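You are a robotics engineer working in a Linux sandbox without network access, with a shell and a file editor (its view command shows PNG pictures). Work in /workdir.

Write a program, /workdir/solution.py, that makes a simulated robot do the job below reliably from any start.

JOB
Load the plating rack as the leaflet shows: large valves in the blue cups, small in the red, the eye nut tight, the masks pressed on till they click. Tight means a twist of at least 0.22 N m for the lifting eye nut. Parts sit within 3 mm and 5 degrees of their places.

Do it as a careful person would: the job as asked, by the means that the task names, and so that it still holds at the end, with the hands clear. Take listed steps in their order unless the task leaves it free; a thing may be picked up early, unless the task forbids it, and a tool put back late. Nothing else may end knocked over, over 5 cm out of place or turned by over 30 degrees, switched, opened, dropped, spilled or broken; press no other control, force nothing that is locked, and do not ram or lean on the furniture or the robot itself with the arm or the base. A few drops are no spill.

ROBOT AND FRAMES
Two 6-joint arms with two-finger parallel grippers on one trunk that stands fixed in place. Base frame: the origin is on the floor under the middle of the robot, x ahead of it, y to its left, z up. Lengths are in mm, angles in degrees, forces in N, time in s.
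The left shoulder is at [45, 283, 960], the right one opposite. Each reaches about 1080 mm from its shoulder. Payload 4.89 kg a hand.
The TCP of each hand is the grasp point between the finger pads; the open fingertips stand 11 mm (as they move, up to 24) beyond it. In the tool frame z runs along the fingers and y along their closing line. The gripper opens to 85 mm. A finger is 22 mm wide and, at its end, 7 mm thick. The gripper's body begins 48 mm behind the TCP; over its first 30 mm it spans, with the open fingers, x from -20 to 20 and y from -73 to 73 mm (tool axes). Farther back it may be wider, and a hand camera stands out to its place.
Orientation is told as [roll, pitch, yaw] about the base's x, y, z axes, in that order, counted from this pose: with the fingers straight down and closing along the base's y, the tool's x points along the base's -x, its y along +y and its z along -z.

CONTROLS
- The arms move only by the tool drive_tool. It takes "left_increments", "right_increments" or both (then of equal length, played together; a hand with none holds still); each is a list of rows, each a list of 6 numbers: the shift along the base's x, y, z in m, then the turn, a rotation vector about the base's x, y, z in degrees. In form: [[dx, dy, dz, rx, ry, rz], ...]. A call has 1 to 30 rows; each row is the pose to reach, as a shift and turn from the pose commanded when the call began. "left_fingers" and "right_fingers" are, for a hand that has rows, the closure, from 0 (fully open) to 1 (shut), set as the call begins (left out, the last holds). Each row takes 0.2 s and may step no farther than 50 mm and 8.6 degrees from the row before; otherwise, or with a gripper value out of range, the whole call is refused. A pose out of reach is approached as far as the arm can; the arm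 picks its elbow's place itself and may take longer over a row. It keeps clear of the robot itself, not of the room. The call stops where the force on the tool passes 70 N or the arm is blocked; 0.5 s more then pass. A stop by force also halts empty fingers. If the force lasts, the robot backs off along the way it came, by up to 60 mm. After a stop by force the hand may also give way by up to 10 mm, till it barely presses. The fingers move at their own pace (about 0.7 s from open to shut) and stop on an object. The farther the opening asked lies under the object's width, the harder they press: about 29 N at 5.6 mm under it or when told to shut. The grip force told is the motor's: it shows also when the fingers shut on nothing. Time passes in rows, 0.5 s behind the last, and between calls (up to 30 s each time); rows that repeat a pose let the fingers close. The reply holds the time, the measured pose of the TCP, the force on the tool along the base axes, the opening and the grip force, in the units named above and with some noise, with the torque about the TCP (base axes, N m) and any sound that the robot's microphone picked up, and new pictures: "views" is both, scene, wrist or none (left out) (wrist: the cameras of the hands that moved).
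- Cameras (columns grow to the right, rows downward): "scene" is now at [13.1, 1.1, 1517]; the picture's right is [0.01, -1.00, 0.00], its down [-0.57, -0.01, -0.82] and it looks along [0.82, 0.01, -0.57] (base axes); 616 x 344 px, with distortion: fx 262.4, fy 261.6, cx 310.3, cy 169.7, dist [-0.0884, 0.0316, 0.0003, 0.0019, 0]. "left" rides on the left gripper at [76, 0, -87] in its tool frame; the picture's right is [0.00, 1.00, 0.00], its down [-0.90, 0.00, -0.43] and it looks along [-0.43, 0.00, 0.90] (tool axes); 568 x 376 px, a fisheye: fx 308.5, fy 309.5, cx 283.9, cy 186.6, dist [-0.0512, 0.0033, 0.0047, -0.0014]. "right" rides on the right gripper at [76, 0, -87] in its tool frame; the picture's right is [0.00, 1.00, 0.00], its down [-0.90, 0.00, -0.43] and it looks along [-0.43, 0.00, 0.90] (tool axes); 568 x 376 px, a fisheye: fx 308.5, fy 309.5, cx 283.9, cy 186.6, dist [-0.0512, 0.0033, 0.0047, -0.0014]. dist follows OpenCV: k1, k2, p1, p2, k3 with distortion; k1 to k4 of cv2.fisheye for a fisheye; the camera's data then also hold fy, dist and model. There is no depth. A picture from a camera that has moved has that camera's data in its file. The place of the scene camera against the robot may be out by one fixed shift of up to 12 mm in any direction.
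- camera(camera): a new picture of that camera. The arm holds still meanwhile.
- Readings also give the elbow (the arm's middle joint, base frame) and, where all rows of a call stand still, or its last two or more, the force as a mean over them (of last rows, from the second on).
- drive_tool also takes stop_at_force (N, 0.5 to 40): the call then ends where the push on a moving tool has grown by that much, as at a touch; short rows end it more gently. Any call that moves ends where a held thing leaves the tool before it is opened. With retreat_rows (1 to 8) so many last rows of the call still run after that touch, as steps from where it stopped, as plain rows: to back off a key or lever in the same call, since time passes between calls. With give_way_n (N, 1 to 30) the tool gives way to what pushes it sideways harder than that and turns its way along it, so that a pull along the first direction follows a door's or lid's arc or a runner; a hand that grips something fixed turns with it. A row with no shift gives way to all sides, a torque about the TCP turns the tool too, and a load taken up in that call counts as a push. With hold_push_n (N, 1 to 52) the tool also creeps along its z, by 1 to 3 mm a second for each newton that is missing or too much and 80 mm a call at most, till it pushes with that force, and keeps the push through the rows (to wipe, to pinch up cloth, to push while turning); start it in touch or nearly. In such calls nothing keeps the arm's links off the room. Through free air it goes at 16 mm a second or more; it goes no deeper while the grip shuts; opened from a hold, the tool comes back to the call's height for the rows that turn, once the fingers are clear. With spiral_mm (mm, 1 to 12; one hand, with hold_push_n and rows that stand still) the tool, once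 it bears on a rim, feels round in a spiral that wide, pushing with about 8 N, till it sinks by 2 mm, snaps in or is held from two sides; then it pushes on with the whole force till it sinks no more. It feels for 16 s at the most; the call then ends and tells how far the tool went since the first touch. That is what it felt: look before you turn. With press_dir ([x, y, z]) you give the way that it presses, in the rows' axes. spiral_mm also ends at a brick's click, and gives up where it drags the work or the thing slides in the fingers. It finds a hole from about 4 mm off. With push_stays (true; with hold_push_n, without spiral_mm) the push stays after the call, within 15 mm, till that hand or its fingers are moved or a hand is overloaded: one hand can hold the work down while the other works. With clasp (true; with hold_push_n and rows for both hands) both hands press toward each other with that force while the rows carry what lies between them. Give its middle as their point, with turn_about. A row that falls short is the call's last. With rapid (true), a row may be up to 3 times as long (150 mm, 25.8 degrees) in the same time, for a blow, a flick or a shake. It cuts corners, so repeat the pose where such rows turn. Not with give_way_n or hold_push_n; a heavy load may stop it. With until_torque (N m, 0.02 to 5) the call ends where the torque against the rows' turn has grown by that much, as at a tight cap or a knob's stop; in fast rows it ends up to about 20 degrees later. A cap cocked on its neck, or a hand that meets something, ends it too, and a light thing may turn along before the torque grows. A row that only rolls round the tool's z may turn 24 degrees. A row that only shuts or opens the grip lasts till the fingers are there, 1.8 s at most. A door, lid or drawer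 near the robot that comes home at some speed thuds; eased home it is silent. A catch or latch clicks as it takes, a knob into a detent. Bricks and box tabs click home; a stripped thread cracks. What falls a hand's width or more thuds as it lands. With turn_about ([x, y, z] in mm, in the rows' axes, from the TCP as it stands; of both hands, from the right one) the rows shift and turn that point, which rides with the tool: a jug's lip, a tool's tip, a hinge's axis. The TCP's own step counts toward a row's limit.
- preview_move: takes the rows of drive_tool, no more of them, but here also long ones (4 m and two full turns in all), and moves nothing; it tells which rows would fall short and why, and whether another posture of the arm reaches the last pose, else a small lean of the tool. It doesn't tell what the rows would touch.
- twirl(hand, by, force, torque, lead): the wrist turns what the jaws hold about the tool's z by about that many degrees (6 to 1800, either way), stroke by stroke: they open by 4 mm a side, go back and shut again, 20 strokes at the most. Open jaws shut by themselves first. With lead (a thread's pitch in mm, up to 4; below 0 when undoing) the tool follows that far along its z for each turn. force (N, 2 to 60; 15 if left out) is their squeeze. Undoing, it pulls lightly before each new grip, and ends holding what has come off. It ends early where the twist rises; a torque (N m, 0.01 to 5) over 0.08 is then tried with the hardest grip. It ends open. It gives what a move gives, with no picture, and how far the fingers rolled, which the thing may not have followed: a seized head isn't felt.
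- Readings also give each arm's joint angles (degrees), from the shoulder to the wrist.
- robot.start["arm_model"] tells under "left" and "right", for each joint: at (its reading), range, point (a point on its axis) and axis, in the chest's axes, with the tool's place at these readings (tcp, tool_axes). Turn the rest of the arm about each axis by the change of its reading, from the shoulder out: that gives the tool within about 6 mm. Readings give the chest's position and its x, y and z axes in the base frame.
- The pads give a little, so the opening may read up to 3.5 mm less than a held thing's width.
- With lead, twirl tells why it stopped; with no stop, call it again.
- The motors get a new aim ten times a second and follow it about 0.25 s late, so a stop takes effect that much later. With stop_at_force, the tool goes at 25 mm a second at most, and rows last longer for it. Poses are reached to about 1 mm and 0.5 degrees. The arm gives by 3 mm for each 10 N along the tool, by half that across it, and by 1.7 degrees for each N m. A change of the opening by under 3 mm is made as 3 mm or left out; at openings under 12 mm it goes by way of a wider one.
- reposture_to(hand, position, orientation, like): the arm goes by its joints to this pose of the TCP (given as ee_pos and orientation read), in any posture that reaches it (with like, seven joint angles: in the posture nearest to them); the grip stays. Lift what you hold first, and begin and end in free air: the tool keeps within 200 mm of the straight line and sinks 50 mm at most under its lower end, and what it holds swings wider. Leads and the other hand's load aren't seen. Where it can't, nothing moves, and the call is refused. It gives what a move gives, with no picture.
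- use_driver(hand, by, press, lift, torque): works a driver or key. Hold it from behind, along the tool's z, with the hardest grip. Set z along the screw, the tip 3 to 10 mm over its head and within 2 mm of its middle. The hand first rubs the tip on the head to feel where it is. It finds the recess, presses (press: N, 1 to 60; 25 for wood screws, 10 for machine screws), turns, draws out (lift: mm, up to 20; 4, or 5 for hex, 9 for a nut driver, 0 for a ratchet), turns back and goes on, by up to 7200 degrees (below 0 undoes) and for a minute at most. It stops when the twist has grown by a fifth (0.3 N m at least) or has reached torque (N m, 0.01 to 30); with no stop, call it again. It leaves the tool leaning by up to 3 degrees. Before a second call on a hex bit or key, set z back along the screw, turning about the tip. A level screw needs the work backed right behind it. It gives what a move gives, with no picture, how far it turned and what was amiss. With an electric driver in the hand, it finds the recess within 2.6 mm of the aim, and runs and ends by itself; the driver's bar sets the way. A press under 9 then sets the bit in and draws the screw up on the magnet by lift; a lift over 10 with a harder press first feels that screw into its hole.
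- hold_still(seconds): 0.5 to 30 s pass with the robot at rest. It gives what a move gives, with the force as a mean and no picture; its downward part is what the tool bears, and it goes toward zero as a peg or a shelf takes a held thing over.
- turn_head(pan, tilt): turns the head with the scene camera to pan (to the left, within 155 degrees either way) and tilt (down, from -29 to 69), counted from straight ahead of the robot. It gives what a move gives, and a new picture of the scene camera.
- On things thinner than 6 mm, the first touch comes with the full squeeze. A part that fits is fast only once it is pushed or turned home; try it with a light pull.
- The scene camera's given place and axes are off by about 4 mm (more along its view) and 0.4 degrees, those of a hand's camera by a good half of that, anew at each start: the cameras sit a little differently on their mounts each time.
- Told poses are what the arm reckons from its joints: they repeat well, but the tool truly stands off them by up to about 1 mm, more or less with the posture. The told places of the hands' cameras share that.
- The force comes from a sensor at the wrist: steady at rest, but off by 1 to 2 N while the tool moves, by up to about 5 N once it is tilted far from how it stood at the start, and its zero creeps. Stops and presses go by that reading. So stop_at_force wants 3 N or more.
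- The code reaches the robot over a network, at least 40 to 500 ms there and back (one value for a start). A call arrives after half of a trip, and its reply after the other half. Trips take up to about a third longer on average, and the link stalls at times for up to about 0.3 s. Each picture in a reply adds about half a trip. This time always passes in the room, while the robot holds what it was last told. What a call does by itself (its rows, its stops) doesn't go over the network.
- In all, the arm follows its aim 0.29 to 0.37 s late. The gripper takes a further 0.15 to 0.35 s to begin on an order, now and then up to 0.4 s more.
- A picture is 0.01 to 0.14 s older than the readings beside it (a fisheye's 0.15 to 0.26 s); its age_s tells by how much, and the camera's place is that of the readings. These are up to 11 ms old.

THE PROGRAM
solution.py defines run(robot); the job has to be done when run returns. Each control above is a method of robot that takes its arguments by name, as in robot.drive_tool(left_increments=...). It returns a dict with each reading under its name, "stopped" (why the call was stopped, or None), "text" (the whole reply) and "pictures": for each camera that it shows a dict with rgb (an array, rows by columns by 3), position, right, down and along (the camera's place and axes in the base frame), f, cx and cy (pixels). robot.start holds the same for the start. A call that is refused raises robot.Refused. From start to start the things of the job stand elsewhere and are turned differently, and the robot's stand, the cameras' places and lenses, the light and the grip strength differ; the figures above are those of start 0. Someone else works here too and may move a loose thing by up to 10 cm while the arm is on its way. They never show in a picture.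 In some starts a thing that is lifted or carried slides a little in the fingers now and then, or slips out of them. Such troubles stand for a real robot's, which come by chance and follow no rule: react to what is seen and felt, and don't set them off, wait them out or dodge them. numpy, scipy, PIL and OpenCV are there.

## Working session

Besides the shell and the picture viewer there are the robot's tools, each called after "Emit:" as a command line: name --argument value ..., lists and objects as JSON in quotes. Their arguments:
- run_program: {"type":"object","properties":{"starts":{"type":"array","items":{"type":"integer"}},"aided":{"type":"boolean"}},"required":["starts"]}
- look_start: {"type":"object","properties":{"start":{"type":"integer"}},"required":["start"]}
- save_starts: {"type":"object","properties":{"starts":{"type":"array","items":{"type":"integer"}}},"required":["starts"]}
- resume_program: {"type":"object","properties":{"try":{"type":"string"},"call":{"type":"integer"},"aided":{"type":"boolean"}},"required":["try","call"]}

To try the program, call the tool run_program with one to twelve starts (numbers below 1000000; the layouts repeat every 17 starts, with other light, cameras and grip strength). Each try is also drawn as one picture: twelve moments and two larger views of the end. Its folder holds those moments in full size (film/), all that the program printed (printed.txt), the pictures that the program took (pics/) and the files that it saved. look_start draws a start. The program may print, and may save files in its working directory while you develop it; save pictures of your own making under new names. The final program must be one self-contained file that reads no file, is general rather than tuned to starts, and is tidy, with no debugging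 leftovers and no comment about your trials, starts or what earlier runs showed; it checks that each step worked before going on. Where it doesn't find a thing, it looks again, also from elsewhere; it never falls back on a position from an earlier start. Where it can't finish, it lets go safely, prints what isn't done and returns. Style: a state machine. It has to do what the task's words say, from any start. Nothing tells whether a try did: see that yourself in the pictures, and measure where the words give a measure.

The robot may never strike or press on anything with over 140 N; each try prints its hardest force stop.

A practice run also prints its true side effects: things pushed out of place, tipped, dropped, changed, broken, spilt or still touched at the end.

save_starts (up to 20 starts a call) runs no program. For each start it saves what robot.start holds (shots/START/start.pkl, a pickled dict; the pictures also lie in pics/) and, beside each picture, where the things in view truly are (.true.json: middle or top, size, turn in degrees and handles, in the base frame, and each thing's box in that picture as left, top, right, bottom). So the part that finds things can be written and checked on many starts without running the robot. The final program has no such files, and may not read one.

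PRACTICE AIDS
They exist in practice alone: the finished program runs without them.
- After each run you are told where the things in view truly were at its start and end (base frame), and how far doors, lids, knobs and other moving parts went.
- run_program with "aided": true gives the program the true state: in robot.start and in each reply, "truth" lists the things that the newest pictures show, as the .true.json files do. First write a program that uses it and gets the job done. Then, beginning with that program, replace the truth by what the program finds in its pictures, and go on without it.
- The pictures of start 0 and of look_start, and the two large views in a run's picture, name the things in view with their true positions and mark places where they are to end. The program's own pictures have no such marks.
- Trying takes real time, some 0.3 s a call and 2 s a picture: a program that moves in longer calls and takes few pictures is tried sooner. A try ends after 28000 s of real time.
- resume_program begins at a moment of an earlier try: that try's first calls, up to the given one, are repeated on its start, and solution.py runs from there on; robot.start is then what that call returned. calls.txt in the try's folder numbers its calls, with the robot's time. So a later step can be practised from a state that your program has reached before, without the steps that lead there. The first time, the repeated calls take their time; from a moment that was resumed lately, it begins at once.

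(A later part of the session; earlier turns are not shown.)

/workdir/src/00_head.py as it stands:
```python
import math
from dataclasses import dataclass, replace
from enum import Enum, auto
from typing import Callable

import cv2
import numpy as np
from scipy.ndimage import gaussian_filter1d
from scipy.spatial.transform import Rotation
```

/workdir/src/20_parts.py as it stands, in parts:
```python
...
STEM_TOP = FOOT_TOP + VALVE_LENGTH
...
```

```bash
cd /workdir; sed -n 1,420p src/50_job.py
```

```text
# ---------------------------------------------------------------- the job

WORK_PLACE = np.array([690.0, 0.0])     # near enough for both hands to work there with upright fingers
SIDE_PLACE = np.array([690.0, 200.0])
PARK = np.array([560.0, 400.0, 1040.0])
STATIONS = ([(830, 320, 15), (830, 210, 15)], [(640, 150, 0), (640, 270, 0)], [(800, 470, 15), (860, 120, 15)])
TRAVEL_HEIGHT = 200.0                   # of an empty hand's TCP over the bench
OPENING = 16.0                          # how much wider than a part the fingers come and go
MOST_TILT = 20
TIGHT_TORQUE = 0.36


@dataclass(frozen=True)
class Seat:
    """Where a part belongs on the rack."""
    kind: Kind
    height: float
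    entry: float            # how far above its seat the part first meets the rack
    cup: int = None

    @property
    def pose(self):
        return Pose(at_height(ORIGIN if self.cup is None else cup_centre(self.cup), self.height))


SLEEVE_SEAT = Seat(SLEEVE, FOOT_TOP, POST_TOP - FOOT_TOP)
VALVE_SEATS = [Seat(kind, FOOT_TOP, CUP_DEPTH, cup)
               for first, kind in enumerate((LARGE_VALVE, SMALL_VALVE)) for cup in range(first, 8, 2)]
HUB_SEAT = Seat(SPIDER, SPIDER_SEAT, POST_TOP - SPIDER_SEAT)
EYE_SEAT = Seat(NUT, NUT_SEAT, POST_TOP - NUT_SEAT)
MASK_SEATS = [Seat(MASK, STEM_TOP - 20, 20, cup) for cup in range(8)]
SEATS = [SLEEVE_SEAT, *VALVE_SEATS, HUB_SEAT, EYE_SEAT, *MASK_SEATS]
PARTS = (SLEEVE, LARGE_VALVE, SMALL_VALVE, SPIDER, NUT, MASK)


class State(Enum):
    FETCH_FOOT = auto()
    CALIBRATE = auto()
    SLEEVE = auto()
    VALVES = auto()
    SPIDER = auto()
    START_NUT = auto()
    TIGHTEN_NUT = auto()
    MASKS = auto()
    DONE = auto()


class Job:
    def __init__(self, robot):
        self.robot = robot
        self.arms = [Arm(robot, "right"), Arm(robot, "left")]
        self.state = State.FETCH_FOOT
        self.foot = None
        self.seated = []
        self.loose = {kind: [] for kind in PARTS}

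    def run(self):
        steps = {State.FETCH_FOOT: self.fetch_foot, State.CALIBRATE: self.calibrate_hands,
                 State.SLEEVE: self.load_sleeve, State.VALVES: self.load_valve, State.SPIDER: self.load_spider,
                 State.START_NUT: self.start_nut, State.TIGHTEN_NUT: self.tighten_nut, State.MASKS: self.load_mask}
        while self.state is not State.DONE:
            snapshot(self)  #dbg
            self.state = steps[self.state]()
        for arm in self.arms:
            self.park(arm)

    # ---- getting about

    def arm_for(self, point):
        return min(self.arms, key=lambda arm: flat_distance(arm.shoulder, point))

    def park(self, arm):
        parked = Pose(PARK * [1, arm.outward, 1], attitude(0))
        if np.linalg.norm(arm.aim.p - parked.p) > 10:
            self.cross(arm, parked, TRAVEL_HEIGHT, FULL_GAP)

    def cross(self, arm, goal, height, gap=None):
        """Up, over and down to the goal, passing at least height over the bench."""
        level = arm.bench + height
        if arm.aim.p[2] < level - 1:
            arm.move(Pose(at_height(arm.aim.p, level), arm.aim.R), speed=BRISK)
        arm.move(Pose(at_height(goal.p, max(level, goal.p[2])), goal.R), gap=gap)
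        if goal.p[2] < level:
            arm.move(goal, speed=BRISK)

    def travel(self, arm, goal, gap=FULL_GAP):
        for other in self.arms:
            if other is not arm:
                self.park(other)
        self.cross(arm, goal, TRAVEL_HEIGHT, gap)

    # ---- finding things

    def station_views(self, arm, station):
        views = []
        for x, y, tilt in station:
            self.travel(arm, Pose([x, arm.outward * y, arm.bench + 235], attitude(0, tilt)))
            views.append(arm.look())
        return views

    def survey(self, station):
        self.loose = {kind: [] for kind in PARTS}
        for arm in self.arms[::-1]:
            views = self.station_views(arm, station)
            keep('survey', views)  #dbg
            for kind in PARTS:
                self.loose[kind] += [pose for pose in find(kind, views, arm.bench)
                                     if self.arm_for(pose.p) is arm and flat_distance(pose.p, self.foot.p) > FOOT_RADIUS]
        for kind in PARTS:  #dbg
            dbg(kind.name, *[f'{p.p.round(1)}:{p.score:.2f}' for p in self.loose[kind]])  #dbg

    def seek(self, kind):
        for station in STATIONS:
            if self.loose[kind]:
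                break
            self.survey(station)
        if not self.loose[kind]:
            raise Trouble(f"no {kind.name} is to be seen")
        return self.loose[kind].pop(0)

    def obstacles(self, but):
        things = [(*pose.p[:2], pose.p[2] + kind.height, STEM_RADIUS if kind.height == VALVE_LENGTH else kind.radius)
                  for kind in PARTS for pose in self.loose[kind] if flat_distance(pose.p, but.p) > 8]
        if self.foot:
            things.append((*self.foot.p[:2], self.foot.p[2] + POST_TOP, CUP_CIRCLE + 7))
        return things

    def grasp_attitude(self, arm, kind, pose):
        """The most upright hand that reaches a part and keeps clear of its neighbours, or None."""
        radial = bearing(pose.p - arm.shoulder)
        yaws = [radial + by for by in range(-90, 91, 15)]
        if kind in (NUT, NUT_BY_RIM):
            yaws = [pose.yaw + by + (90 if kind is NUT else 0) for by in (0, 180)]
        grip, obstacles = pose.p + kind.grip_height * UP, self.obstacles(pose)
        options = []
        for yaw in (wrap(yaw) for yaw in yaws if abs(wrap(yaw)) < MOST_YAW):
            for tilt in range(0, 1 if kind is NUT else 56, 5):
                R = attitude(yaw, tilt)
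                for share, cost in ((0.985, 0), (0.996, 25)):
                    if all(arm.reaches(Pose(grip + up * UP, R), share) for up in (0, 40 if tilt > MOST_TILT else 140)):
                        room = clearance(Pose(grip, R), kind.grip_width + OPENING, obstacles)
                        options.append((cost + tilt + 0.03 * abs(yaw - radial) + 6 * max(0, 6 - room), yaw, tilt))
        dbg('attitude', min(options, default=None))  #dbg
        return attitude(*min(options)[1:]) if options else None

    def lifted_clear(self, tool, pose):
        """The tool pose raised till the open hand clears what stands about."""
        obstacles = self.obstacles(pose)
        return next(tool.raised(up) for up in range(0, 300, 10) if clearance(tool.raised(up), FULL_GAP, obstacles) > 10)

    def close_look(self, arm, kind, pose):
        """Two looks from near by; gives the part's pose with the hand standing over it."""
        for _ in range(4):
            R = self.grasp_attitude(arm, NUT_BY_RIM if kind is NUT else kind, pose)
            if R is None:
                raise Trouble(f"the {kind.name} is out of reach")
            hover = Pose(pose.p + (kind.height + 10) * UP - 38 * R[:, 2], R)
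            back = unit(at_height(arm.shoulder - pose.p, 0))
            aside = Pose(hover.p + 60 * R[:, 1] * np.sign(R[1, 1] * arm.outward) + 20 * UP + 15 * back, R)
            self.travel(arm, self.lifted_clear(aside, pose))
            views = [arm.look()]
            arm.move(self.lifted_clear(hover, pose), speed=BRISK)
            views.append(arm.look())
            seen, score = fit(views, kind.outline, pose, standing_spread(kind, views), (7, 4, 3, 2, 2))
            dbg('close', kind.name, seen, score, tru(kind.name.split()[-1], seen.p))  #dbg
            keep('close ' + kind.name, views, part=seen)  #dbg
            if score > 0.4 and flat_distance(seen.p, pose.p) < 15:
                return seen
            found = find(kind, views, arm.bench, 0.4)
            if not found:
                break
            pose = min(found, key=lambda other: flat_distance(other.p, pose.p))
        raise Trouble(f"the {kind.name} is not where it was")

    # ---- handling

    def grasp(self, arm, kind, pose):
        """Takes a standing part that the hand has just looked at; gives its pose in the hand."""
        R = self.grasp_attitude(arm, kind, pose)
        over = Pose(pose.p + (kind.height + 30) * UP, R)
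        arm.move(Pose(at_height(over.p, max(over.p[2], arm.aim.p[2])), R), over, speed=BRISK,
                 gap=kind.grip_width + OPENING * (2 if kind is FOOT else 1))
        if arm.feel_down(Pose(pose.p + kind.grip_height * UP, R), 7, SLOW) > 2:
            raise Trouble(f"the fingers met something over the {kind.name}")
        arm.set_gap(0)
        if abs(arm.gap - kind.grip_width) > 4:
            raise Trouble(f"the fingers missed the {kind.name}")
        held = arm.pose.inverse() @ pose
        held.p[1] = 0
        arm.move(arm.aim.raised(16), speed=SLOW)
        return held

    def pick(self, kind):
        """Takes a part with a fairly upright hand; a far one is first set down nearer."""
        pose = self.seek(kind)
        for _ in range(3):
            arm = self.arm_for(pose.p)
            pose = self.close_look(arm, kind, pose)
            grip = kind if self.grasp_attitude(arm, kind, pose) is not None else NUT_BY_RIM
            held = self.grasp(arm, grip, pose)
            if grip is kind and -arm.aim.R[2, 2] > math.cos(math.radians(MOST_TILT + 2)):
                return arm, held
            pose = self.set_aside(arm, grip, held)
        raise Trouble(f"the {kind.name} stays too far off")

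    def set_aside(self, arm, kind, held):
        """Stands the held part on a free spot of the bench; gives its pose."""
        part = arm.aim @ held
        goal = Pose(at_height(SIDE_PLACE * [1, arm.outward], arm.bench), part.R) @ held.inverse()
        tallest = max([top for x, y, top, _ in self.obstacles(part) if y * arm.outward > 110], default=0)
        level = max(tallest + 12, arm.bench + 45) + goal.p[2] - arm.bench
        back = 25 * unit(at_height(goal.p - arm.aim.p, 0))
        arm.move(arm.aim.raised(20), Pose(at_height(arm.aim.p + back, max(level, arm.aim.p[2] + 20)), arm.aim.R), speed=70)
        arm.move(Pose(at_height(goal.p, level), goal.R), speed=150)
        arm.move(goal.raised(12), speed=70)
        arm.feel_down(goal.raised(-3), 4, 15)
        pose = Pose(at_height((arm.pose @ held).p, arm.bench), part.R)
        self.let_go(arm, kind)
        return pose

    def let_go(self, arm, kind):
        arm.set_gap(kind.grip_width + OPENING)
        arm.move(arm.aim.raised(kind.height - kind.grip_height + 32), speed=60)

    def sight_foot(self, arm, view):
        filled = [seat.cup for seat in self.seated]
        foot = Pose(at_height(self.foot.p, arm.bench), turn(self.foot.yaw * UP))
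        foot, score = fit([view], lambda eye: foot_outline(eye, filled), foot, [9, 9, 0.5, 0, 0, 20])
        dbg('foot', foot, score)  #dbg
        self.foot = foot

    def sight_held(self, arm, view, kind, held):
        spread = [1, 1, 0.1, 0.05, 0.05, 4 if kind.period else 0]
        seen, score = fit([view], kind.outline, view.tool @ held, spread, (4, 3, 2, 2))
        dbg('held', seen, 'shift', seen.p - (view.tool @ held).p, score, tru(kind.name.split()[-1], seen.p))  #dbg
        keep('held ' + kind.name, [view], part=seen, foot=self.foot)  #dbg
        return view.tool.inverse() @ seen

    def tool_at(self, seat, held, yaw):
        """The tool pose, at about this yaw, that has the held part in its seat."""
        upright = Pose(ORIGIN, turn((yaw - tool_yaw(held.R.T)) * UP))
        goal = self.foot @ seat.pose
        if seat.kind is SPIDER:
            upright = seat.kind.turned_like(Pose(ORIGIN, goal.R), upright)
        return Pose(goal.p, upright.R) @ held.inverse()

    def bring(self, arm, seat, held, yaw):
        """Carries the held part to just over its seat; gives the tool pose that seats it, and the part in the hand."""
        kind = seat.kind
        clear = POST_TOP + 12 + (NUT.height - 10 if EYE_SEAT in self.seated else 0)
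        above = self.tool_at(seat, held, yaw).raised(clear - seat.height)
        self.cross(arm, above, above.p[2] - arm.bench)
        view = arm.look()
        self.sight_foot(arm, view)
        held = self.sight_held(arm, view, kind, held)
        goal = self.tool_at(seat, held, yaw)
        arm.move(goal.raised(clear - seat.height), goal.raised(seat.entry + 6), speed=70)
        view = arm.look()
        self.sight_foot(arm, view)
        held = self.sight_held(arm, view, kind, held)
        return self.tool_at(seat, held, yaw), held

    def insert(self, arm, seat, held, yaw):
        goal, held = self.bring(arm, seat, held, yaw)
        arm.move(goal.raised(seat.entry + 3), speed=SLOW)
        dbg('goal', goal.p, 'off', arm.pose.p - goal.p)  #dbg
        arm.aim = arm.pose
        for _ in range(4):
            arm.feel_down(goal.raised(-2), 5, CREEP if seat.entry < 25 else 16)
            short = arm.pose.p[2] - goal.p[2]
            dbg('short', short, 'off', arm.pose.p - goal.p)  #dbg
            if short < 2.5:
                return
            arm.look()  #dbg
            arm.push_down(8, spiral_mm=2)
            goal = Pose(at_height(arm.pose.p, goal.p[2]), goal.R)
            if arm.pose.p[2] - goal.p[2] < 2.5:
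                return
        raise Trouble(f"the {seat.kind.name} does not go in")

    def check_seated(self, arm, seat):
        arm.move(arm.aim.raised(15), gap=FULL_GAP)
        view = arm.look()
        self.sight_foot(arm, view)
        wanted = self.foot @ seat.pose
        outline = stem_outline if seat in VALVE_SEATS else seat.kind.outline
        seen, score = fit([view], outline, wanted, [1, 1, 0, 0, 0, 3 if seat.kind.period else 0])
        dbg('seated', seat.kind.name, seen, 'off', seen.p - wanted.p, score, tru(seat.kind.name.split()[-1], seen.p))  #dbg
        keep('seated ' + seat.kind.name, [view], part=seen, foot=self.foot)  #dbg
        self.seated.append(seat)

    def load(self, seat):
        arm, held = self.pick(seat.kind)
        self.insert(arm, seat, held, -arm.outward * 20)
        self.let_go(arm, seat.kind)
        self.check_seated(arm, seat)

    # ---- the states

    def fetch_foot(self):
        arm = self.arms[0]
        self.park(self.arms[1])
        for station in ([(780, 90, 5)], *STATIONS):
            found = find(FOOT, self.station_views(arm, station), arm.bench, 0.3)
            if found:
                break
        else:
            raise Trouble("the rack's foot is not to be seen")
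        foot = self.close_look(arm, FOOT, found[0])
        self.grasp(arm, FOOT, foot)
        goal = Pose(at_height(WORK_PLACE, foot.p[2] + FOOT.grip_height), arm.aim.R)
        arm.move(arm.aim.raised(20), goal.raised(36), goal.raised(8), speed=75)
        arm.move(goal, speed=15)
        self.let_go(arm, FOOT)
        self.foot = Pose(at_height(WORK_PLACE, arm.bench), foot.R)
        return State.CALIBRATE

    def calibrate_hands(self):
        for arm in self.arms:
            views = []
            for x, y, z, yaw in ((-25, 0, 160, 95), (-25, 0, 160, -15), (-25, 0, 160, -125), (20, 35, 160, -50)):
                goal = Pose(at_height(self.foot.p, arm.bench) + [x, arm.outward * y, z], attitude(arm.outward * yaw))
                if views:
                    arm.move(goal)
                else:
                    self.travel(arm, goal)
                views.append(arm.look())
            keep('calib', views)  #dbg
            rough = calibrate(views, arm.bench, 0)
            if rough is None:
                raise Trouble("the looks at the foot do not agree")
            top = Pose(rough[1].p + (POST_TOP + FINGERTIP) * UP, attitude(0))
            arm.move(top.raised(20), top.raised(8), gap=0)
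            over = arm.feel_down(top.raised(-8), 5, 6) - 8
            arm.bench = rough[1].p[2] + over
            dbg('bench', arm.bench, arm.read('force'))  #dbg
            arm.move(top.raised(20), speed=BRISK)
            arm.mount, self.foot = calibrate(views, arm.bench, 0) or rough
        return State.SLEEVE

    def load_sleeve(self):
        self.load(SLEEVE_SEAT)
        return State.VALVES

    def load_valve(self):
        open_seats = [seat for seat in VALVE_SEATS if seat not in self.seated]
        if not open_seats:
            return State.SPIDER
        self.load(open_seats[0])
        return State.VALVES

    def load_spider(self):
        self.load(HUB_SEAT)
        return State.START_NUT

    def start_nut(self):
        arm, held = self.pick(NUT)
        goal, held = self.bring(arm, EYE_SEAT, held, 110)
        arm.move(goal.raised(EYE_SEAT.entry + 3), speed=SLOW)
        arm.aim = arm.pose
        arm.feel_down(goal.raised(EYE_SEAT.entry - 9), 4, 6)
        dbg('nut over seat', arm.pose.p - goal.p, arm.read('force'))  #dbg
        arm.roll(200, 12, hold_push_n=4, until_torque=0.15)
        dbg('nut over seat', arm.pose.p - goal.p, arm.read('force'), arm.read('ft_torque'))  #dbg
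        arm.move(arm.pose.raised(5), speed=5, stop_at_force=8)
        self.seated.append(EYE_SEAT)
        self.nut_goal = goal
        return State.TIGHTEN_NUT

    def tighten_nut(self):
        arm = self.arms[0]
        for _ in range(30):
            level = arm.pose
            arm.set_gap(48)
            arm.move(Pose(at_height(self.foot.p, level.p[2]), attitude(tool_yaw(level.R))))
            arm.roll(-180)
            arm.set_gap(0)
            over = arm.pose.p[2] - self.nut_goal.p[2]
            stopped = arm.roll(180, 20 if over > 2.5 else 6, hold_push_n=3, until_torque=0.12)
            dbg('nut over seat', arm.pose.p - self.nut_goal.p, arm.read('force'), arm.read('ft_torque'))  #dbg
            if stopped:
                break
        for _ in range(10):  #dbg
            arm.roll(2, 1)  #dbg
            dbg('nut over seat', arm.pose.p - self.nut_goal.p, arm.read('force'), arm.read('ft_torque'))  #dbg
            if abs(arm.read('ft_torque')[2]) > 0.4: break  #dbg
        self.let_go(arm, NUT)
        self.check_seated(arm, EYE_SEAT)
        return State.MASKS

    def load_mask(self):
        open_seats = [seat for seat in MASK_SEATS if seat not in self.seated]
        if not open_seats:
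            return State.DONE
        seat = open_seats[0]
        arm, held = self.pick(MASK)
        goal, held = self.bring(arm, seat, held, wrap(self.foot.yaw + 45 * seat.cup - 15, 180) + 15)
        arm.move(goal.raised(seat.entry + 3), speed=SLOW)
        arm.aim = arm.pose
        for force in (4, 8, 20):
            arm.feel_down(goal.raised(-3 - force * 0.3), force, 8)
            dbg('mask over seat', arm.pose.p - goal.p, arm.read('force'))  #dbg
        arm.push_down(30, 6)
        dbg('mask over seat', arm.pose.p - goal.p, arm.read('force'))  #dbg
        arm.move(goal.raised(0), speed=SLOW)
        self.let_go(arm, MASK)
        self.check_seated(arm, seat)
        return State.MASKS


def run(robot):
    Job(robot).run()
```

```bash
cd /workdir; sed -n 421,900p src/50_job.py; cat dev/harness.py dev/build.py
```

```text
# ======================= dev harness
import time as _time, pickle as _pickle, base64 as _b64, traceback as _tb
np.set_printoptions(precision=2, suppress=True, linewidth=200)
class Budget(BaseException): pass
_T = {'n': 0, 'keep': [], 'truth': None}
def dbg(*a):
    print(f"   [{_T['n']}]", *[(f"<{x.p} y{x.yaw:.1f} l{x.lean:.1f}>" if isinstance(x, Pose) else round(float(x), 2) if isinstance(x, (float, np.floating)) else x) for x in a], file=open('log.txt', 'a'))
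def keep(label, views, **poses):
    _T['keep'].append((label, [(v.call, v.side, v.mount) for v in views], {k: (p.p, p.R) for k, p in poses.items()}))
    _pickle.dump(_T['keep'], open('keep.pkl', 'wb'))
def tru(name, p):
    t = [t for t in _T['truth'] or [] if name in t['name']]
    if not t: return None
    t = min(t, key=lambda t: flat_distance(t['centre'], p))
    return f"TRUE {t['centre']} z{t['foot_top_z']} y{t['yaw']} t{t['tilt']}"
class Tap:
    def __init__(s, robot):
        s.r = robot; s.start = robot.start; s.Refused = robot.Refused; s.end = _time.time() + WALL
    def __getattr__(s, name):
        def call(**kw):
            _T['n'] += 1
            if _T['n'] > CALLS or _time.time() > s.end: raise Budget()
            r = getattr(s.r, name)(**kw)
            if r.get('truth'): _T['truth'] = r['truth']
            h = 'left' if 'left_increments' in kw or kw.get('hand') == 'left' else 'right'
            if name == 'camera':
                p = dict(r['pictures'][kw['camera']]); p['rgb'] = cv2.imencode('.png', p['rgb'])[1]
                _pickle.dump({'pic': p, 'truth': r.get('truth'), 'read': {}}, open(f"v{_T['n']:04d}.pkl", 'wb'))
            else:
                o = {k: v for k, v in kw.items() if 'incr' not in k}
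                n = len(kw.get(h + '_increments', []))
                known = ('clock', 'left', 'right', 'chest', 'head', 'stopped', 'truth')
                extra = [x for x in r['text'].split('\n') if not x.startswith(known)]
                print(_T['n'], h[0], f"t{r['clock']} n{n}", ' '.join(f"{k.replace(h+'_','')[:7]}={round(v,2) if isinstance(v,float) else v}" for k, v in o.items()), r[h + '_ee_pos'], r[h + '_orientation'], 'F', r[h + '_force'], 'Tz', r[h + '_ft_torque'][2], 'g', r[h + '_finger_gap'], r[h + '_grip_force'], (r['stopped'] or '')[:70], *[e[:200] for e in extra], file=open('log.txt', 'a'))
            return r
        return call
_look = Arm.look
def _look2(self):
    v = _look(self); v.call = _T['n']; v.side = self.side; v.mount = self.mount.copy(); return v
Arm.look = _look2
def _pack(x):
    if isinstance(x, Pose): return ('P', x.p, x.R)
    if isinstance(x, Kind): return ('K', x.name)
    if isinstance(x, Seat): return ('E', SEATS.index(x))
    if isinstance(x, State): return ('S', x.name)
    if isinstance(x, dict): return ('D', [(_pack(k), _pack(v)) for k, v in x.items()])
    if isinstance(x, (list, tuple, set)): return ('L', type(x).__name__, [_pack(v) for v in x])
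    return ('V', x)
def _unpack(x):
    if x[0] == 'P': return Pose(x[1], x[2])
    if x[0] == 'K': return [k for k in (FOOT, *PARTS) if k.name == x[1]][0]
    if x[0] == 'E': return SEATS[x[1]]
    if x[0] == 'S': return State[x[1]]
    if x[0] == 'D': return {_unpack(k): _unpack(v) for k, v in x[1]}
    if x[0] == 'L': return {'list': list, 'tuple': tuple, 'set': set}[x[1]](_unpack(v) for v in x[2])
    return x[1]
def snapshot(job):
    d = {k: _pack(v) for k, v in vars(job).items() if k not in ('robot', 'arms')}
    a = [(_pack(arm.aim), arm.mount, arm.bench) for arm in job.arms]
    _pickle.dump((_T['n'], d, a), open(f"state_{_T['n']:04d}.pkl", 'wb'))
    dbg('STATE', job.state.name, f"wall {_time.time()-_T['t0']:.0f}")
    if job.state.name == STOP_AT: raise Budget()
def run(robot):
    _T['t0'] = _time.time()
    try:
        if RESUME:
            n, d, a = _pickle.loads(_b64.b64decode(RESUME)); _T['n'] = n
            robot.start.setdefault('arm_model', ARM_MODEL)
        job = Job(Tap(robot))
        if RESUME:
            for k, v in d.items(): setattr(job, k, _unpack(v))
            for arm, (aim, mount, bench) in zip(job.arms, a): arm.aim = _unpack(aim); arm.mount = mount; arm.bench = bench
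        job.run()
    except Budget: print('BUDGET/STOP')
    except Exception: print(_tb.format_exc()[-900:])
    print('calls', _T['n'], 'wall', round(_time.time() - _T['t0']))
"""build.py final | build.py dev [stop=STATE] [resume=state.pkl] [calls=N] [wall=S] [extra=file]"""
import sys, glob, base64, pickle
opt = dict(a.split('=') for a in sys.argv[2:])
src = ''
for f in sorted(glob.glob('/workdir/src/*.py')):
    t = open(f).read().strip('\n')
    src += t + ('\n\n' if f.endswith('00_head.py') else '\n\n\n')
src = src.rstrip('\n') + '\n'
if sys.argv[1] == 'final':
    src = ''.join(l for l in src.splitlines(True) if not l.rstrip().endswith('#dbg'))
else:
    res = base64.b64encode(open(opt['resume'], 'rb').read()).decode() if 'resume' in opt else ''
    model = pickle.load(open('/workdir/shots/3/start.pkl', 'rb'))['arm_model']
    src += f"\nCALLS={opt.get('calls', 1500)}; WALL={opt.get('wall', 3000)}; STOP_AT={opt.get('stop', '')!r}; RESUME={res!r}\nARM_MODEL={model!r}\n"
    src += open('/workdir/dev/harness.py').read()
    if 'extra' in opt: src += open(opt['extra']).read()
compile(src, 'solution.py', 'exec')
open('/workdir/solution.py', 'w').write(src)
print(len(src.splitlines()), 'lines')
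```

```bash
cd /workdir
cat dev/lg.sh dev/x1.py; W=230 dev/lg.sh 012_start12 0 9999 all | tail -40
```

```text
#!/bin/bash
# lg.sh run from to [all]
awk -v a=$2 -v b=$3 '{n=$1; gsub(/[\[\]]/,"",n); if (n+0>=a && n+0<=b) print}' /workdir/runs/$1/log.txt | { if [ -z "$4" ]; then grep -v "^[0-9]* [lr] t[0-9.]* n[0-9]* \( \|fingers=0.[0-9]* \)\[.* g [0-9.]* [0-9.]* $"; else cat; fi; } | sed 's/stopped in row \([0-9]*\) ([a-z]* hand): the force on the tool changed by as.*/TOUCH\1/; s/  */ /g; s/\[ /[/g; s/ \]/]/g' | cut -c1-${W:-210}

def _load_mask(self):
    seat = [seat for seat in MASK_SEATS if seat not in self.seated][0]
    if seat.cup == 2: return State.DONE
    arm, held = self.pick(MASK)
    goal, held = self.bring(arm, seat, held, wrap(self.foot.yaw + 45 * seat.cup - 15, 180) + 15)
    arm.move(goal.raised(seat.entry + 3), speed=SLOW)
    arm.aim = arm.pose
    arm.feel_down(goal.raised(-4), 5, 12)
    def say():
        dbg('mask over seat', arm.pose.p - goal.p, arm.read('force'), [k for k in arm.reading if not k.startswith(('left', 'right', 'chest', 'head'))], repr(arm.reading['text'][:60]), repr(arm.reading['text'][-90:]), arm.reading.get('sound'))
    say()
    if seat.cup == 0:
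        for force in (12, 22, 32, 42, 52):
            arm.push_down(force, 6); say()
        arm.look(); dbg(tru('mask', goal.p))
        arm.move(goal.raised(3), speed=SLOW)
        self.let_go(arm, MASK)
    else:
        self.let_go(arm, MASK)
        arm.look(); dbg(tru('mask', goal.p))
        top = Pose(at_height(goal.p, 864 + FINGERTIP), goal.R)
        arm.set_gap(0)
        arm.feel_down(top.raised(-5), 4, 12)
        goal = top; say()
        for force in (12, 22, 32, 42, 52):
            arm.push_down(force, 6); say()
        arm.move(goal.raised(15), speed=SLOW)
    self.check_seated(arm, seat)
    return State.MASKS
Job.load_mask = _load_mask
 [408] STATE MASKS wall 0
 [408] attitude (1.3499999999999999, -34.55488312857011, 0)
409 r t715.0 n12 fingers=0.0 [786.7, -328.6, 941.0] [0.0, 0.0, -34.9] F [-0.4, 0.6, 0.5] Tz 0.01 g 85.2 0.1 
410 r t717.0 n6 [787.3, -328.7, 838.7] [0.0, 0.0, -34.8] F [0.2, 0.1, 1.0] Tz 0.02 g 85.2 0.0 
412 r t719.0 n5 [835.6, -276.9, 818.6] [0.0, -0.1, -34.8] F [-0.5, -0.2, 0.4] Tz 0.01 g 85.2 0.0 
 [413] close mask <[835.34 -276.38 748.73] y0.0 l0.0> 0.9 TRUE [835.0, -275.0, 759.0] z[748.0, 771.0] y-90.0 t0
 [413] attitude (1.3499999999999994, -34.521420816259365, 0)
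 [413] attitude (1.3499999999999994, -34.521420816259365, 0)
414 r t720.8 n4 fingers=0.66 [835.5, -276.2, 802.3] [0.0, -0.1, -34.3] F [-0.2, 0.1, 0.6] Tz 0.02 g 29.2 0.1 
415 r t722.8 n6 stop_at=7 [835.2, -276.6, 781.4] [0.0, -0.1, -34.3] F [-0.1, 0.2, 1.1] Tz 0.02 g 29.2 0.0 
416 r t724.4 n1 fingers=1.0 [835.2, -276.6, 781.4] [0.0, -0.1, -34.3] F [-0.1, 0.0, 1.2] Tz 0.02 g 12.8 43.7 
417 r t726.1 n5 [835.3, -276.5, 797.5] [0.0, -0.1, -34.3] F [-0.1, 0.1, 0.1] Tz -0.01 g 12.8 43.6 
418 r t728.5 n8 [835.2, -276.6, 941.4] [-0.1, 0.2, -34.8] F [-0.1, -0.2, 0.2] Tz 0.0 g 12.8 44.3 
419 r t731.1 n9 [738.9, 21.9, 941.1] [0.1, 0.1, 25.3] F [-0.3, 0.0, 0.6] Tz 0.01 g 12.8 44.4 
 [420] foot <[684.41 -4.45 740.2] y25.1 l0.0> 0.61
 [420] held <[738.45 20.4 908.42] y59.6 l0.2> shift [-0.32 -1.5 -0.01] 0.44 TRUE [738.0, 22.0, 919.0] z[907.0, 930.0] y-31.0 t0
421 r t733.5 n7 [738.9, 22.4, 894.8] [0.1, 0.0, 25.3] F [-0.2, -0.2, 1.1] Tz 0.0 g 12.8 44.1 
 [422] foot <[684.51 -4.11 740.21] y25.2 l0.0> 0.54
 [422] held <[738.57 21.26 862.12] y59.6 l0.1> shift [0.07 0.34 0.] 0.4 TRUE [738.0, 23.0, 873.0] z[861.0, 884.0] y-31.0 t0
423 r t734.9 n2 [738.8, 22.5, 891.5] [0.1, 0.1, 25.3] F [-0.1, 0.1, 0.7] Tz 0.01 g 12.8 44.0 
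424 r t736.4 n13 stop_at=5 [738.7, 22.6, 887.9] [-0.1, -0.4, 25.3] F [0.0, 0.1, 0.8] Tz 0.0 g 12.8 44.1 TOUCH5
 [424] mask over seat [-0.34 -0.03 19.01] [0.0, 0.1, 0.8] ['stopped', 'text', 'clock', 'stopped in row 5 (right hand)', 'truth', 'pictures'] 'clock: 736.4\nleft_ee_pos: [560.4, 399.8, 1039.2]\nleft_orient' " as was asked; the comm
425 r t738.4 n6 hold_pu=12 press_d=[0, 0, -1] [739.4, 23.0, 874.3] [-0.1, -0.6, 25.3] F [-1.0, 0.0, 11.8] Tz 0.03 g 12.8 43.3 
 [425] mask over seat [0.36 0.37 5.41] [-1.0, 0.0, 11.8] ['stopped', 'text', 'clock', 'truth', 'pictures'] 'clock: 738.4\nleft_ee_pos: [560.1, 399.8, 1039.5]\nleft_orient' 'es: [[1.0, 0.0, 0.0003], [0.0, 1.0, 0.0], [-0.0003, 0.0, 
426 r t740.4 n6 hold_pu=22 press_d=[0, 0, -1] [739.4, 23.0, 873.2] [-0.1, -0.8, 25.3] F [-1.6, 0.2, 22.9] Tz 0.02 g 12.8 43.5 heard: snap
 [426] mask over seat [0.36 0.37 4.31] [-1.6, 0.2, 22.9] ['stopped', 'text', 'clock', 'heard', 'truth', 'pictures'] 'clock: 740.4\nleft_ee_pos: [559.8, 399.7, 1039.6]\nleft_orient' '.0, 0.0006], [0.0, 1.0, 0.0], [-0.0006, 0.0, 1.0
427 r t742.3 n6 hold_pu=32 press_d=[0, 0, -1] [739.9, 23.1, 867.0] [-0.1, -1.0, 25.3] F [-1.8, 0.1, 27.7] Tz 0.03 g 12.8 43.7 
 [427] mask over seat [0.86 0.47 -1.89] [-1.8, 0.1, 27.7] ['stopped', 'text', 'clock', 'truth', 'pictures'] 'clock: 742.3\nleft_ee_pos: [559.7, 399.7, 1039.3]\nleft_orient' 'es: [[1.0, 0.0, 0.0007], [0.0, 1.0, 0.0], [-0.0007, 0.0,
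428 r t744.3 n6 hold_pu=42 press_d=[0, 0, -1] [740.6, 23.5, 848.6] [-0.1, -1.1, 25.3] F [-0.6, -0.1, 27.8] Tz 0.03 g 12.4 44.4 
 [428] mask over seat [1.56 0.87 -20.29] [-0.6, -0.1, 27.8] ['stopped', 'text', 'clock', 'truth', 'pictures'] 'clock: 744.3\nleft_ee_pos: [559.7, 399.7, 1039.3]\nleft_orient' 'es: [[1.0, 0.0, 0.0007], [0.0, 1.0, 0.0], [-0.0007, 0.
429 r t746.3 n6 hold_pu=52 press_d=[0, 0, -1] [741.1, 23.5, 840.1] [-0.1, -1.2, 25.3] F [-6.2, -1.4, 51.7] Tz 0.02 g 12.4 43.8 
 [429] mask over seat [2.06 0.87 -28.79] [-6.2, -1.4, 51.7] ['stopped', 'text', 'clock', 'truth', 'pictures'] 'clock: 746.3\nleft_ee_pos: [558.8, 399.7, 1040.1]\nleft_orient' '.0, 0.0, 0.0014], [0.0, 1.0, 0.0001], [-0.0014, -0.000
 [430] TRUE [739.0, 23.0, 851.0] z[840.0, 863.0] y-36.0 t0
431 r t749.5 n11 [739.7, 22.4, 859.2] [-0.1, 0.0, 25.3] F [0.5, 0.5, -0.7] Tz -0.01 g 12.4 43.7 
```

```bash
cd /workdir; W=200 dev/lg.sh 011_start12 293 410 all | cut -c1-200 | awk 'NR<45 || NR>100' | head -90
```

```text
 [293] STATE START_NUT wall 0
294 r t476.9 n4 [683.5, -3.3, 940.7] [-0.2, 0.1, 25.6] F [0.3, 0.5, 0.1] Tz 0.0 g 84.8 0.0 
295 r t479.9 n11 fingers=0.0 [559.5, -400.4, 1039.9] [-0.1, -0.1, 0.1] F [0.1, 0.3, 0.2] Tz 0.0 g 84.8 0.0 
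296 l t483.2 n8 fingers=0.0 [829.7, 319.7, 976.6] [0.3, -14.9, 0.0] F [0.6, -0.8, -0.4] Tz 0.03 g 85.2 0.0 
298 l t485.9 n4 fingers=0.0 [830.2, 210.2, 974.5] [-0.3, -14.9, 0.1] F [-0.1, 0.0, -0.3] Tz 0.01 g 85.2 0.1 
300 l t489.8 n9 fingers=0.0 [560.7, 399.9, 1039.8] [-0.3, -0.1, 0.0] F [0.5, -0.6, -0.6] Tz 0.0 g 85.2 0.0 
301 r t492.2 n8 fingers=0.0 [830.4, -319.3, 975.4] [-0.1, -14.8, 0.1] F [-0.3, 0.2, 0.3] Tz 0.01 g 84.8 0.1 
303 r t493.9 n4 fingers=0.0 [830.2, -210.0, 975.7] [0.2, -14.9, -0.1] F [0.3, 0.1, 0.1] Tz -0.01 g 84.8 0.1 
 [304] sleeve
 [304] large valve
 [304] small valve
 [304] spider
 [304] eye nut [982.2 -333. 740.2]:0.68
 [304] mask [835.5 -276.8 747.9]:0.93 [828.5 -242.7 747.5]:0.89 [825.8 -194.5 747.8]:0.88 [861.7 -185. 748.1]:0.86 [835.2 -156.7 748.3]:0.86 [867.4 -286.5 747.4]:0.83 [875.3 -156.7 748.4]:0.82 [884. -
 [304] attitude (10.295934428496455, 15.241932505200822, 10)
305 r t497.8 n7 fingers=0.0 [976.3, -394.3, 940.1] [0.2, -10.0, 15.2] F [0.4, 0.5, 0.1] Tz 0.01 g 84.8 0.0 
306 r t499.5 n5 [976.8, -394.4, 856.2] [0.2, -10.1, 15.2] F [0.8, 0.4, 0.6] Tz 0.02 g 84.8 0.1 
308 r t501.3 n4 [976.0, -334.3, 836.3] [-0.3, -9.9, 15.4] F [0.6, -0.2, 0.2] Tz 0.03 g 84.8 0.0 
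 [309] close eye nut <[980.41 -332.59 741.02] y-166.1 l0.0> 0.7 None
 [309] attitude None
 [309] attitude (10.253417499327266, 13.859395346431654, 10)
310 r t503.1 n4 fingers=0.4 [980.3, -332.4, 819.4] [-0.2, -10.0, 13.8] F [0.4, 0.0, 0.4] Tz 0.03 g 50.8 0.0 
311 r t505.9 n10 stop_at=7 [980.4, -332.9, 777.8] [0.3, -10.1, 13.7] F [0.4, 0.2, 0.9] Tz 0.02 g 50.8 0.0 
312 r t507.4 n1 fingers=1.0 [980.5, -333.1, 777.9] [0.2, -10.1, 13.7] F [0.4, -0.1, 0.8] Tz 0.01 g 35.2 43.5 
313 r t509.2 n5 [980.3, -332.8, 793.8] [0.3, -10.1, 13.7] F [-0.1, 0.4, -0.9] Tz -0.01 g 35.2 43.9 
314 r t511.2 n6 [957.8, -322.5, 822.7] [0.3, -10.1, 13.7] F [0.8, 0.2, -0.9] Tz 0.0 g 35.2 43.7 
315 r t514.1 n11 [689.9, -200.1, 822.8] [0.3, -10.0, 13.7] F [0.5, 0.2, -0.8] Tz 0.0 g 35.2 44.5 
316 r t515.7 n4 [690.3, -200.2, 789.4] [0.3, -10.1, 13.7] F [0.3, 0.1, -0.3] Tz 0.02 g 35.2 44.0 
317 r t517.6 n6 stop_at=4 [690.4, -200.3, 778.0] [0.3, -10.1, 13.7] F [1.1, 0.5, 0.6] Tz 0.02 g 35.2 44.3 TOUCH6
318 r t519.0 n1 fingers=0.4 [690.4, -200.4, 778.0] [0.3, -10.1, 13.7] F [1.0, 0.1, 0.6] Tz 0.02 g 50.8 0.2 
319 r t520.7 n5 [690.2, -200.4, 821.4] [0.3, -10.1, 13.7] F [0.3, 0.4, -0.1] Tz 0.0 g 50.8 0.1 
 [319] attitude (0.15921495413845974, 13.90367666387732, 0)
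320 r t522.9 n7 [690.1, -200.5, 940.3] [0.3, -10.1, 13.7] F [0.3, -0.1, 0.0] Tz 0.02 g 50.8 0.0 
321 r t524.3 n3 fingers=0.0 [690.3, -263.1, 940.6] [0.3, 0.1, 13.7] F [0.1, 0.1, 0.5] Tz 0.02 g 85.2 0.0 
322 r t526.1 n5 [690.6, -263.3, 857.1] [-0.4, -0.1, 14.2] F [-0.1, 0.3, 0.9] Tz 0.01 g 85.2 0.1 
324 r t528.0 n5 [690.7, -200.2, 837.1] [0.1, -0.2, 13.7] F [0.0, -0.2, 0.8] Tz 0.01 g 85.2 0.0 
 [325] close eye nut <[690.22 -200.91 741.88] y-166.5 l0.0> 0.53 None
 [325] attitude (2.53195154938938, 103.54935517266426, 0)
 [325] attitude (2.53195154938938, 103.54935517266426, 0)
326 r t531.8 n14 fingers=0.72 [690.4, -200.6, 820.2] [-0.1, 0.0, 103.5] F [-0.2, 0.1, 0.6] Tz 0.02 g 24.5 0.0 
327 r t534.4 n9 stop_at=7 [690.7, -201.5, 785.0] [-0.1, 0.0, 103.5] F [0.5, 0.3, 0.9] Tz 0.03 g 24.5 0.1 
328 r t535.7 n1 fingers=1.0 [690.7, -201.5, 785.0] [-0.1, 0.0, 103.5] F [0.1, 0.0, 0.7] Tz 0.02 g 8.0 43.6 
329 r t537.5 n5 [690.5, -201.3, 801.1] [-0.1, 0.0, 103.5] F [0.1, 0.4, -0.9] Tz 0.0 g 8.0 43.8 
330 r t539.7 n7 [690.1, -201.3, 912.9] [-0.1, 0.0, 103.5] F [0.0, 0.5, -0.8] Tz -0.01 g 8.0 43.9 
375 r t632.6 n2 [684.6, -4.2, 890.4] [0.0, -0.1, -90.9] F [-0.1, 0.5, 0.4] Tz 0.0 g 48.8 0.1 
376 r t635.4 n10 [684.6, -4.0, 890.0] [0.1, -0.2, 89.5] F [0.2, 0.3, 0.7] Tz 0.01 g 48.8 0.0 
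377 r t636.9 n1 fingers=1.0 [684.6, -4.0, 890.0] [0.1, -0.2, 89.5] F [0.6, 0.3, 0.6] Tz 0.02 g 8.0 44.2 
378 r t643.7 n30 hold_pu=3 until_t=0.12 [684.2, -1.7, 889.5] [0.1, 0.0, -90.6] F [0.9, 5.9, 2.6] Tz 0.06 g 8.0 43.9 
 [378] nut over seat [0.25 1.17 1.83] [0.9, 5.9, 2.6] [-0.04, -0.04, 0.06]
379 r t645.7 n1 fingers=0.44 [684.3, -1.7, 889.5] [0.1, 0.0, -90.7] F [-0.4, 0.2, 0.8] Tz 0.01 g 47.6 0.0 
380 r t646.9 n2 [684.6, -3.8, 888.8] [0.1, 0.0, -90.7] F [-0.3, 0.3, 0.6] Tz 0.01 g 47.6 0.0 
381 r t649.6 n10 [684.6, -3.7, 889.0] [0.0, 0.0, 89.4] F [-0.2, 0.4, 0.5] Tz 0.01 g 47.6 0.0 
382 r t651.2 n1 fingers=1.0 [684.5, -3.6, 889.0] [0.0, 0.0, 89.3] F [-0.3, 0.4, 0.6] Tz 0.02 g 8.0 43.5 
383 r t658.0 n30 hold_pu=3 until_t=0.12 [684.4, -2.2, 888.3] [0.0, 0.0, -90.6] F [1.1, 3.1, 3.1] Tz 0.05 g 8.0 43.9 
 [383] nut over seat [0.45 0.67 0.63] [1.1, 3.1, 3.1] [0.0, 0.04, 0.05]
384 r t660.6 n1 fingers=0.44 [684.3, -2.2, 888.2] [0.0, 0.0, -90.6] F [0.4, 0.0, 0.7] Tz 0.01 g 47.9 0.0 
385 r t661.8 n2 [684.5, -3.4, 888.2] [0.0, 0.0, -90.6] F [0.1, 0.1, 0.7] Tz 0.02 g 47.9 0.2 
386 r t664.5 n10 [684.0, -3.1, 888.4] [0.2, -0.1, 89.5] F [0.1, 0.3, 0.6] Tz 0.0 g 47.9 0.1 
387 r t666.3 n1 fingers=1.0 [684.4, -3.1, 888.3] [0.1, -0.1, 89.5] F [2.4, 0.1, 0.6] Tz 0.01 g 8.0 44.0 
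388 r t673.9 n30 hold_pu=3 until_t=0.12 [684.4, -3.0, 888.1] [0.0, 0.1, -90.7] F [4.2, 3.8, 3.1] Tz 0.06 g 8.0 43.9 
 [388] nut over seat [0.45 -0.13 0.43] [4.2, 3.8, 3.1] [-0.01, 0.04, 0.06]
389 r t676.3 n1 fingers=0.44 [684.4, -3.0, 888.0] [0.0, 0.1, -90.7] F [-0.1, 0.1, 1.0] Tz 0.03 g 47.9 0.1 
390 r t677.5 n2 [684.3, -3.8, 888.0] [0.0, 0.1, -90.7] F [-0.1, 0.3, 1.0] Tz 0.02 g 47.9 0.1 
391 r t680.2 n10 [684.0, -3.7, 888.2] [-0.4, -0.2, 89.4] F [0.2, 0.5, 0.5] Tz 0.02 g 47.9 0.0 
392 r t681.8 n1 fingers=1.0 [684.2, -3.7, 888.3] [-0.3, -0.2, 89.3] F [0.9, 0.5, 0.9] Tz 0.03 g 8.0 43.8 
393 r t688.6 n30 hold_pu=3 until_t=0.12 [684.6, -2.2, 887.4] [0.2, 0.1, -90.9] F [1.3, 6.2, 3.1] Tz 0.06 g 8.0 43.5 
 [393] nut over seat [0.65 0.67 -0.27] [1.3, 6.2, 3.1] [-0.02, 0.03, 0.06]
394 r t690.6 n1 fingers=0.44 [684.5, -2.2, 887.4] [0.2, 0.1, -91.0] F [-0.1, 0.2, 0.7] Tz 0.02 g 48.5 0.0 
395 r t691.8 n2 [684.2, -4.1, 887.4] [0.2, 0.1, -91.0] F [-0.1, 0.5, 0.9] Tz 0.03 g 48.5 0.1 
396 r t694.5 n10 [684.3, -4.0, 887.7] [0.0, -0.1, 89.2] F [-0.2, 0.2, 0.7] Tz 0.01 g 48.5 0.0 
397 r t696.3 n1 fingers=1.0 [684.3, -4.0, 887.7] [0.0, -0.1, 89.2] F [0.2, 0.3, 0.5] Tz 0.0 g 8.0 43.6 
398 r t698.2 n30 hold_pu=3 until_t=0.12 [683.9, -3.9, 887.6] [0.0, -0.1, 62.6] F [0.0, 0.2, 1.1] Tz -0.11 g 8.0 43.5 stopped in row 5 (right hand): the torque grew by the amount asked; th
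 [398] nut over seat [-0.05 -1.03 -0.07] [0.0, 0.2, 1.1] [0.01, -0.04, -0.11]
399 r t699.6 n3 [683.9, -3.9, 887.6] [0.0, -0.1, 61.2] F [0.6, 0.2, 0.6] Tz 0.16 g 8.0 44.3 
 [399] nut over seat [-0.05 -1.03 -0.07] [0.6, 0.2, 0.6] [-0.12, 0.15, 0.16]
400 r t701.0 n3 [683.9, -3.9, 887.6] [0.0, -0.1, 59.2] F [-0.4, 0.0, 1.5] Tz 0.18 g 8.0 43.3 
 [400] nut over seat [-0.05 -1.03 -0.07] [-0.4, 0.0, 1.5] [-0.14, 0.15, 0.18]
401 r t702.3 n3 [683.9, -3.8, 887.6] [0.0, -0.1, 57.4] F [1.0, 0.1, 0.5] Tz 0.22 g 8.0 43.9 
 [401] nut over seat [-0.05 -0.93 -0.07] [1.0, 0.1, 0.5] [-0.15, 0.11, 0.22]
402 r t703.7 n3 [683.8, -3.8, 887.6] [0.0, -0.1, 55.3] F [1.0, 0.4, 0.8] Tz 0.3 g 8.0 43.7 
 [402] nut over seat [-0.15 -0.93 -0.07] [1.0, 0.4, 0.8] [0.13, -0.16, 0.3]
403 r t705.1 n3 [683.8, -3.8, 887.6] [0.0, -0.1, 53.4] F [0.7, 0.3, 0.5] Tz 0.37 g 8.0 44.2 
 [403] nut over seat [-0.15 -0.93 -0.07] [0.7, 0.3, 0.5] [0.14, -0.23, 0.37]
404 r t706.5 n3 [683.8, -3.8, 887.6] [0.0, -0.1, 51.6] F [-0.5, -0.5, 0.5] Tz 0.43 g 8.0 43.7 
 [404] nut over seat [-0.15 -0.93 -0.07] [-0.5, -0.5, 0.5] [0.29, -0.23, 0.43]
405 r t708.1 n1 fingers=0.72 [683.8, -3.8, 887.6] [0.0, -0.1, 51.1] F [-0.2, -0.2, 0.6] Tz 0.0 g 24.5 0.0 
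406 r t709.8 n5 [683.6, -3.8, 925.6] [0.0, -0.1, 51.1] F [-0.2, -0.1, 0.3] Tz -0.02 g 24.5 0.2 
407 r t711.6 n2 fingers=0.0 [683.9, -3.7, 939.9] [0.0, -0.2, 51.1] F [-0.4, 0.3, 0.4] Tz 0.0 g 85.2 0.2 
 [408] foot <[684.46 -3.95 740.62] y25.2 l0.0> 0.57
 [408] seated eye nut <[684.23 -4.54 844.62] y28.7 l0.0> off [-0.23 -0.59 0.] 0.28 None
```

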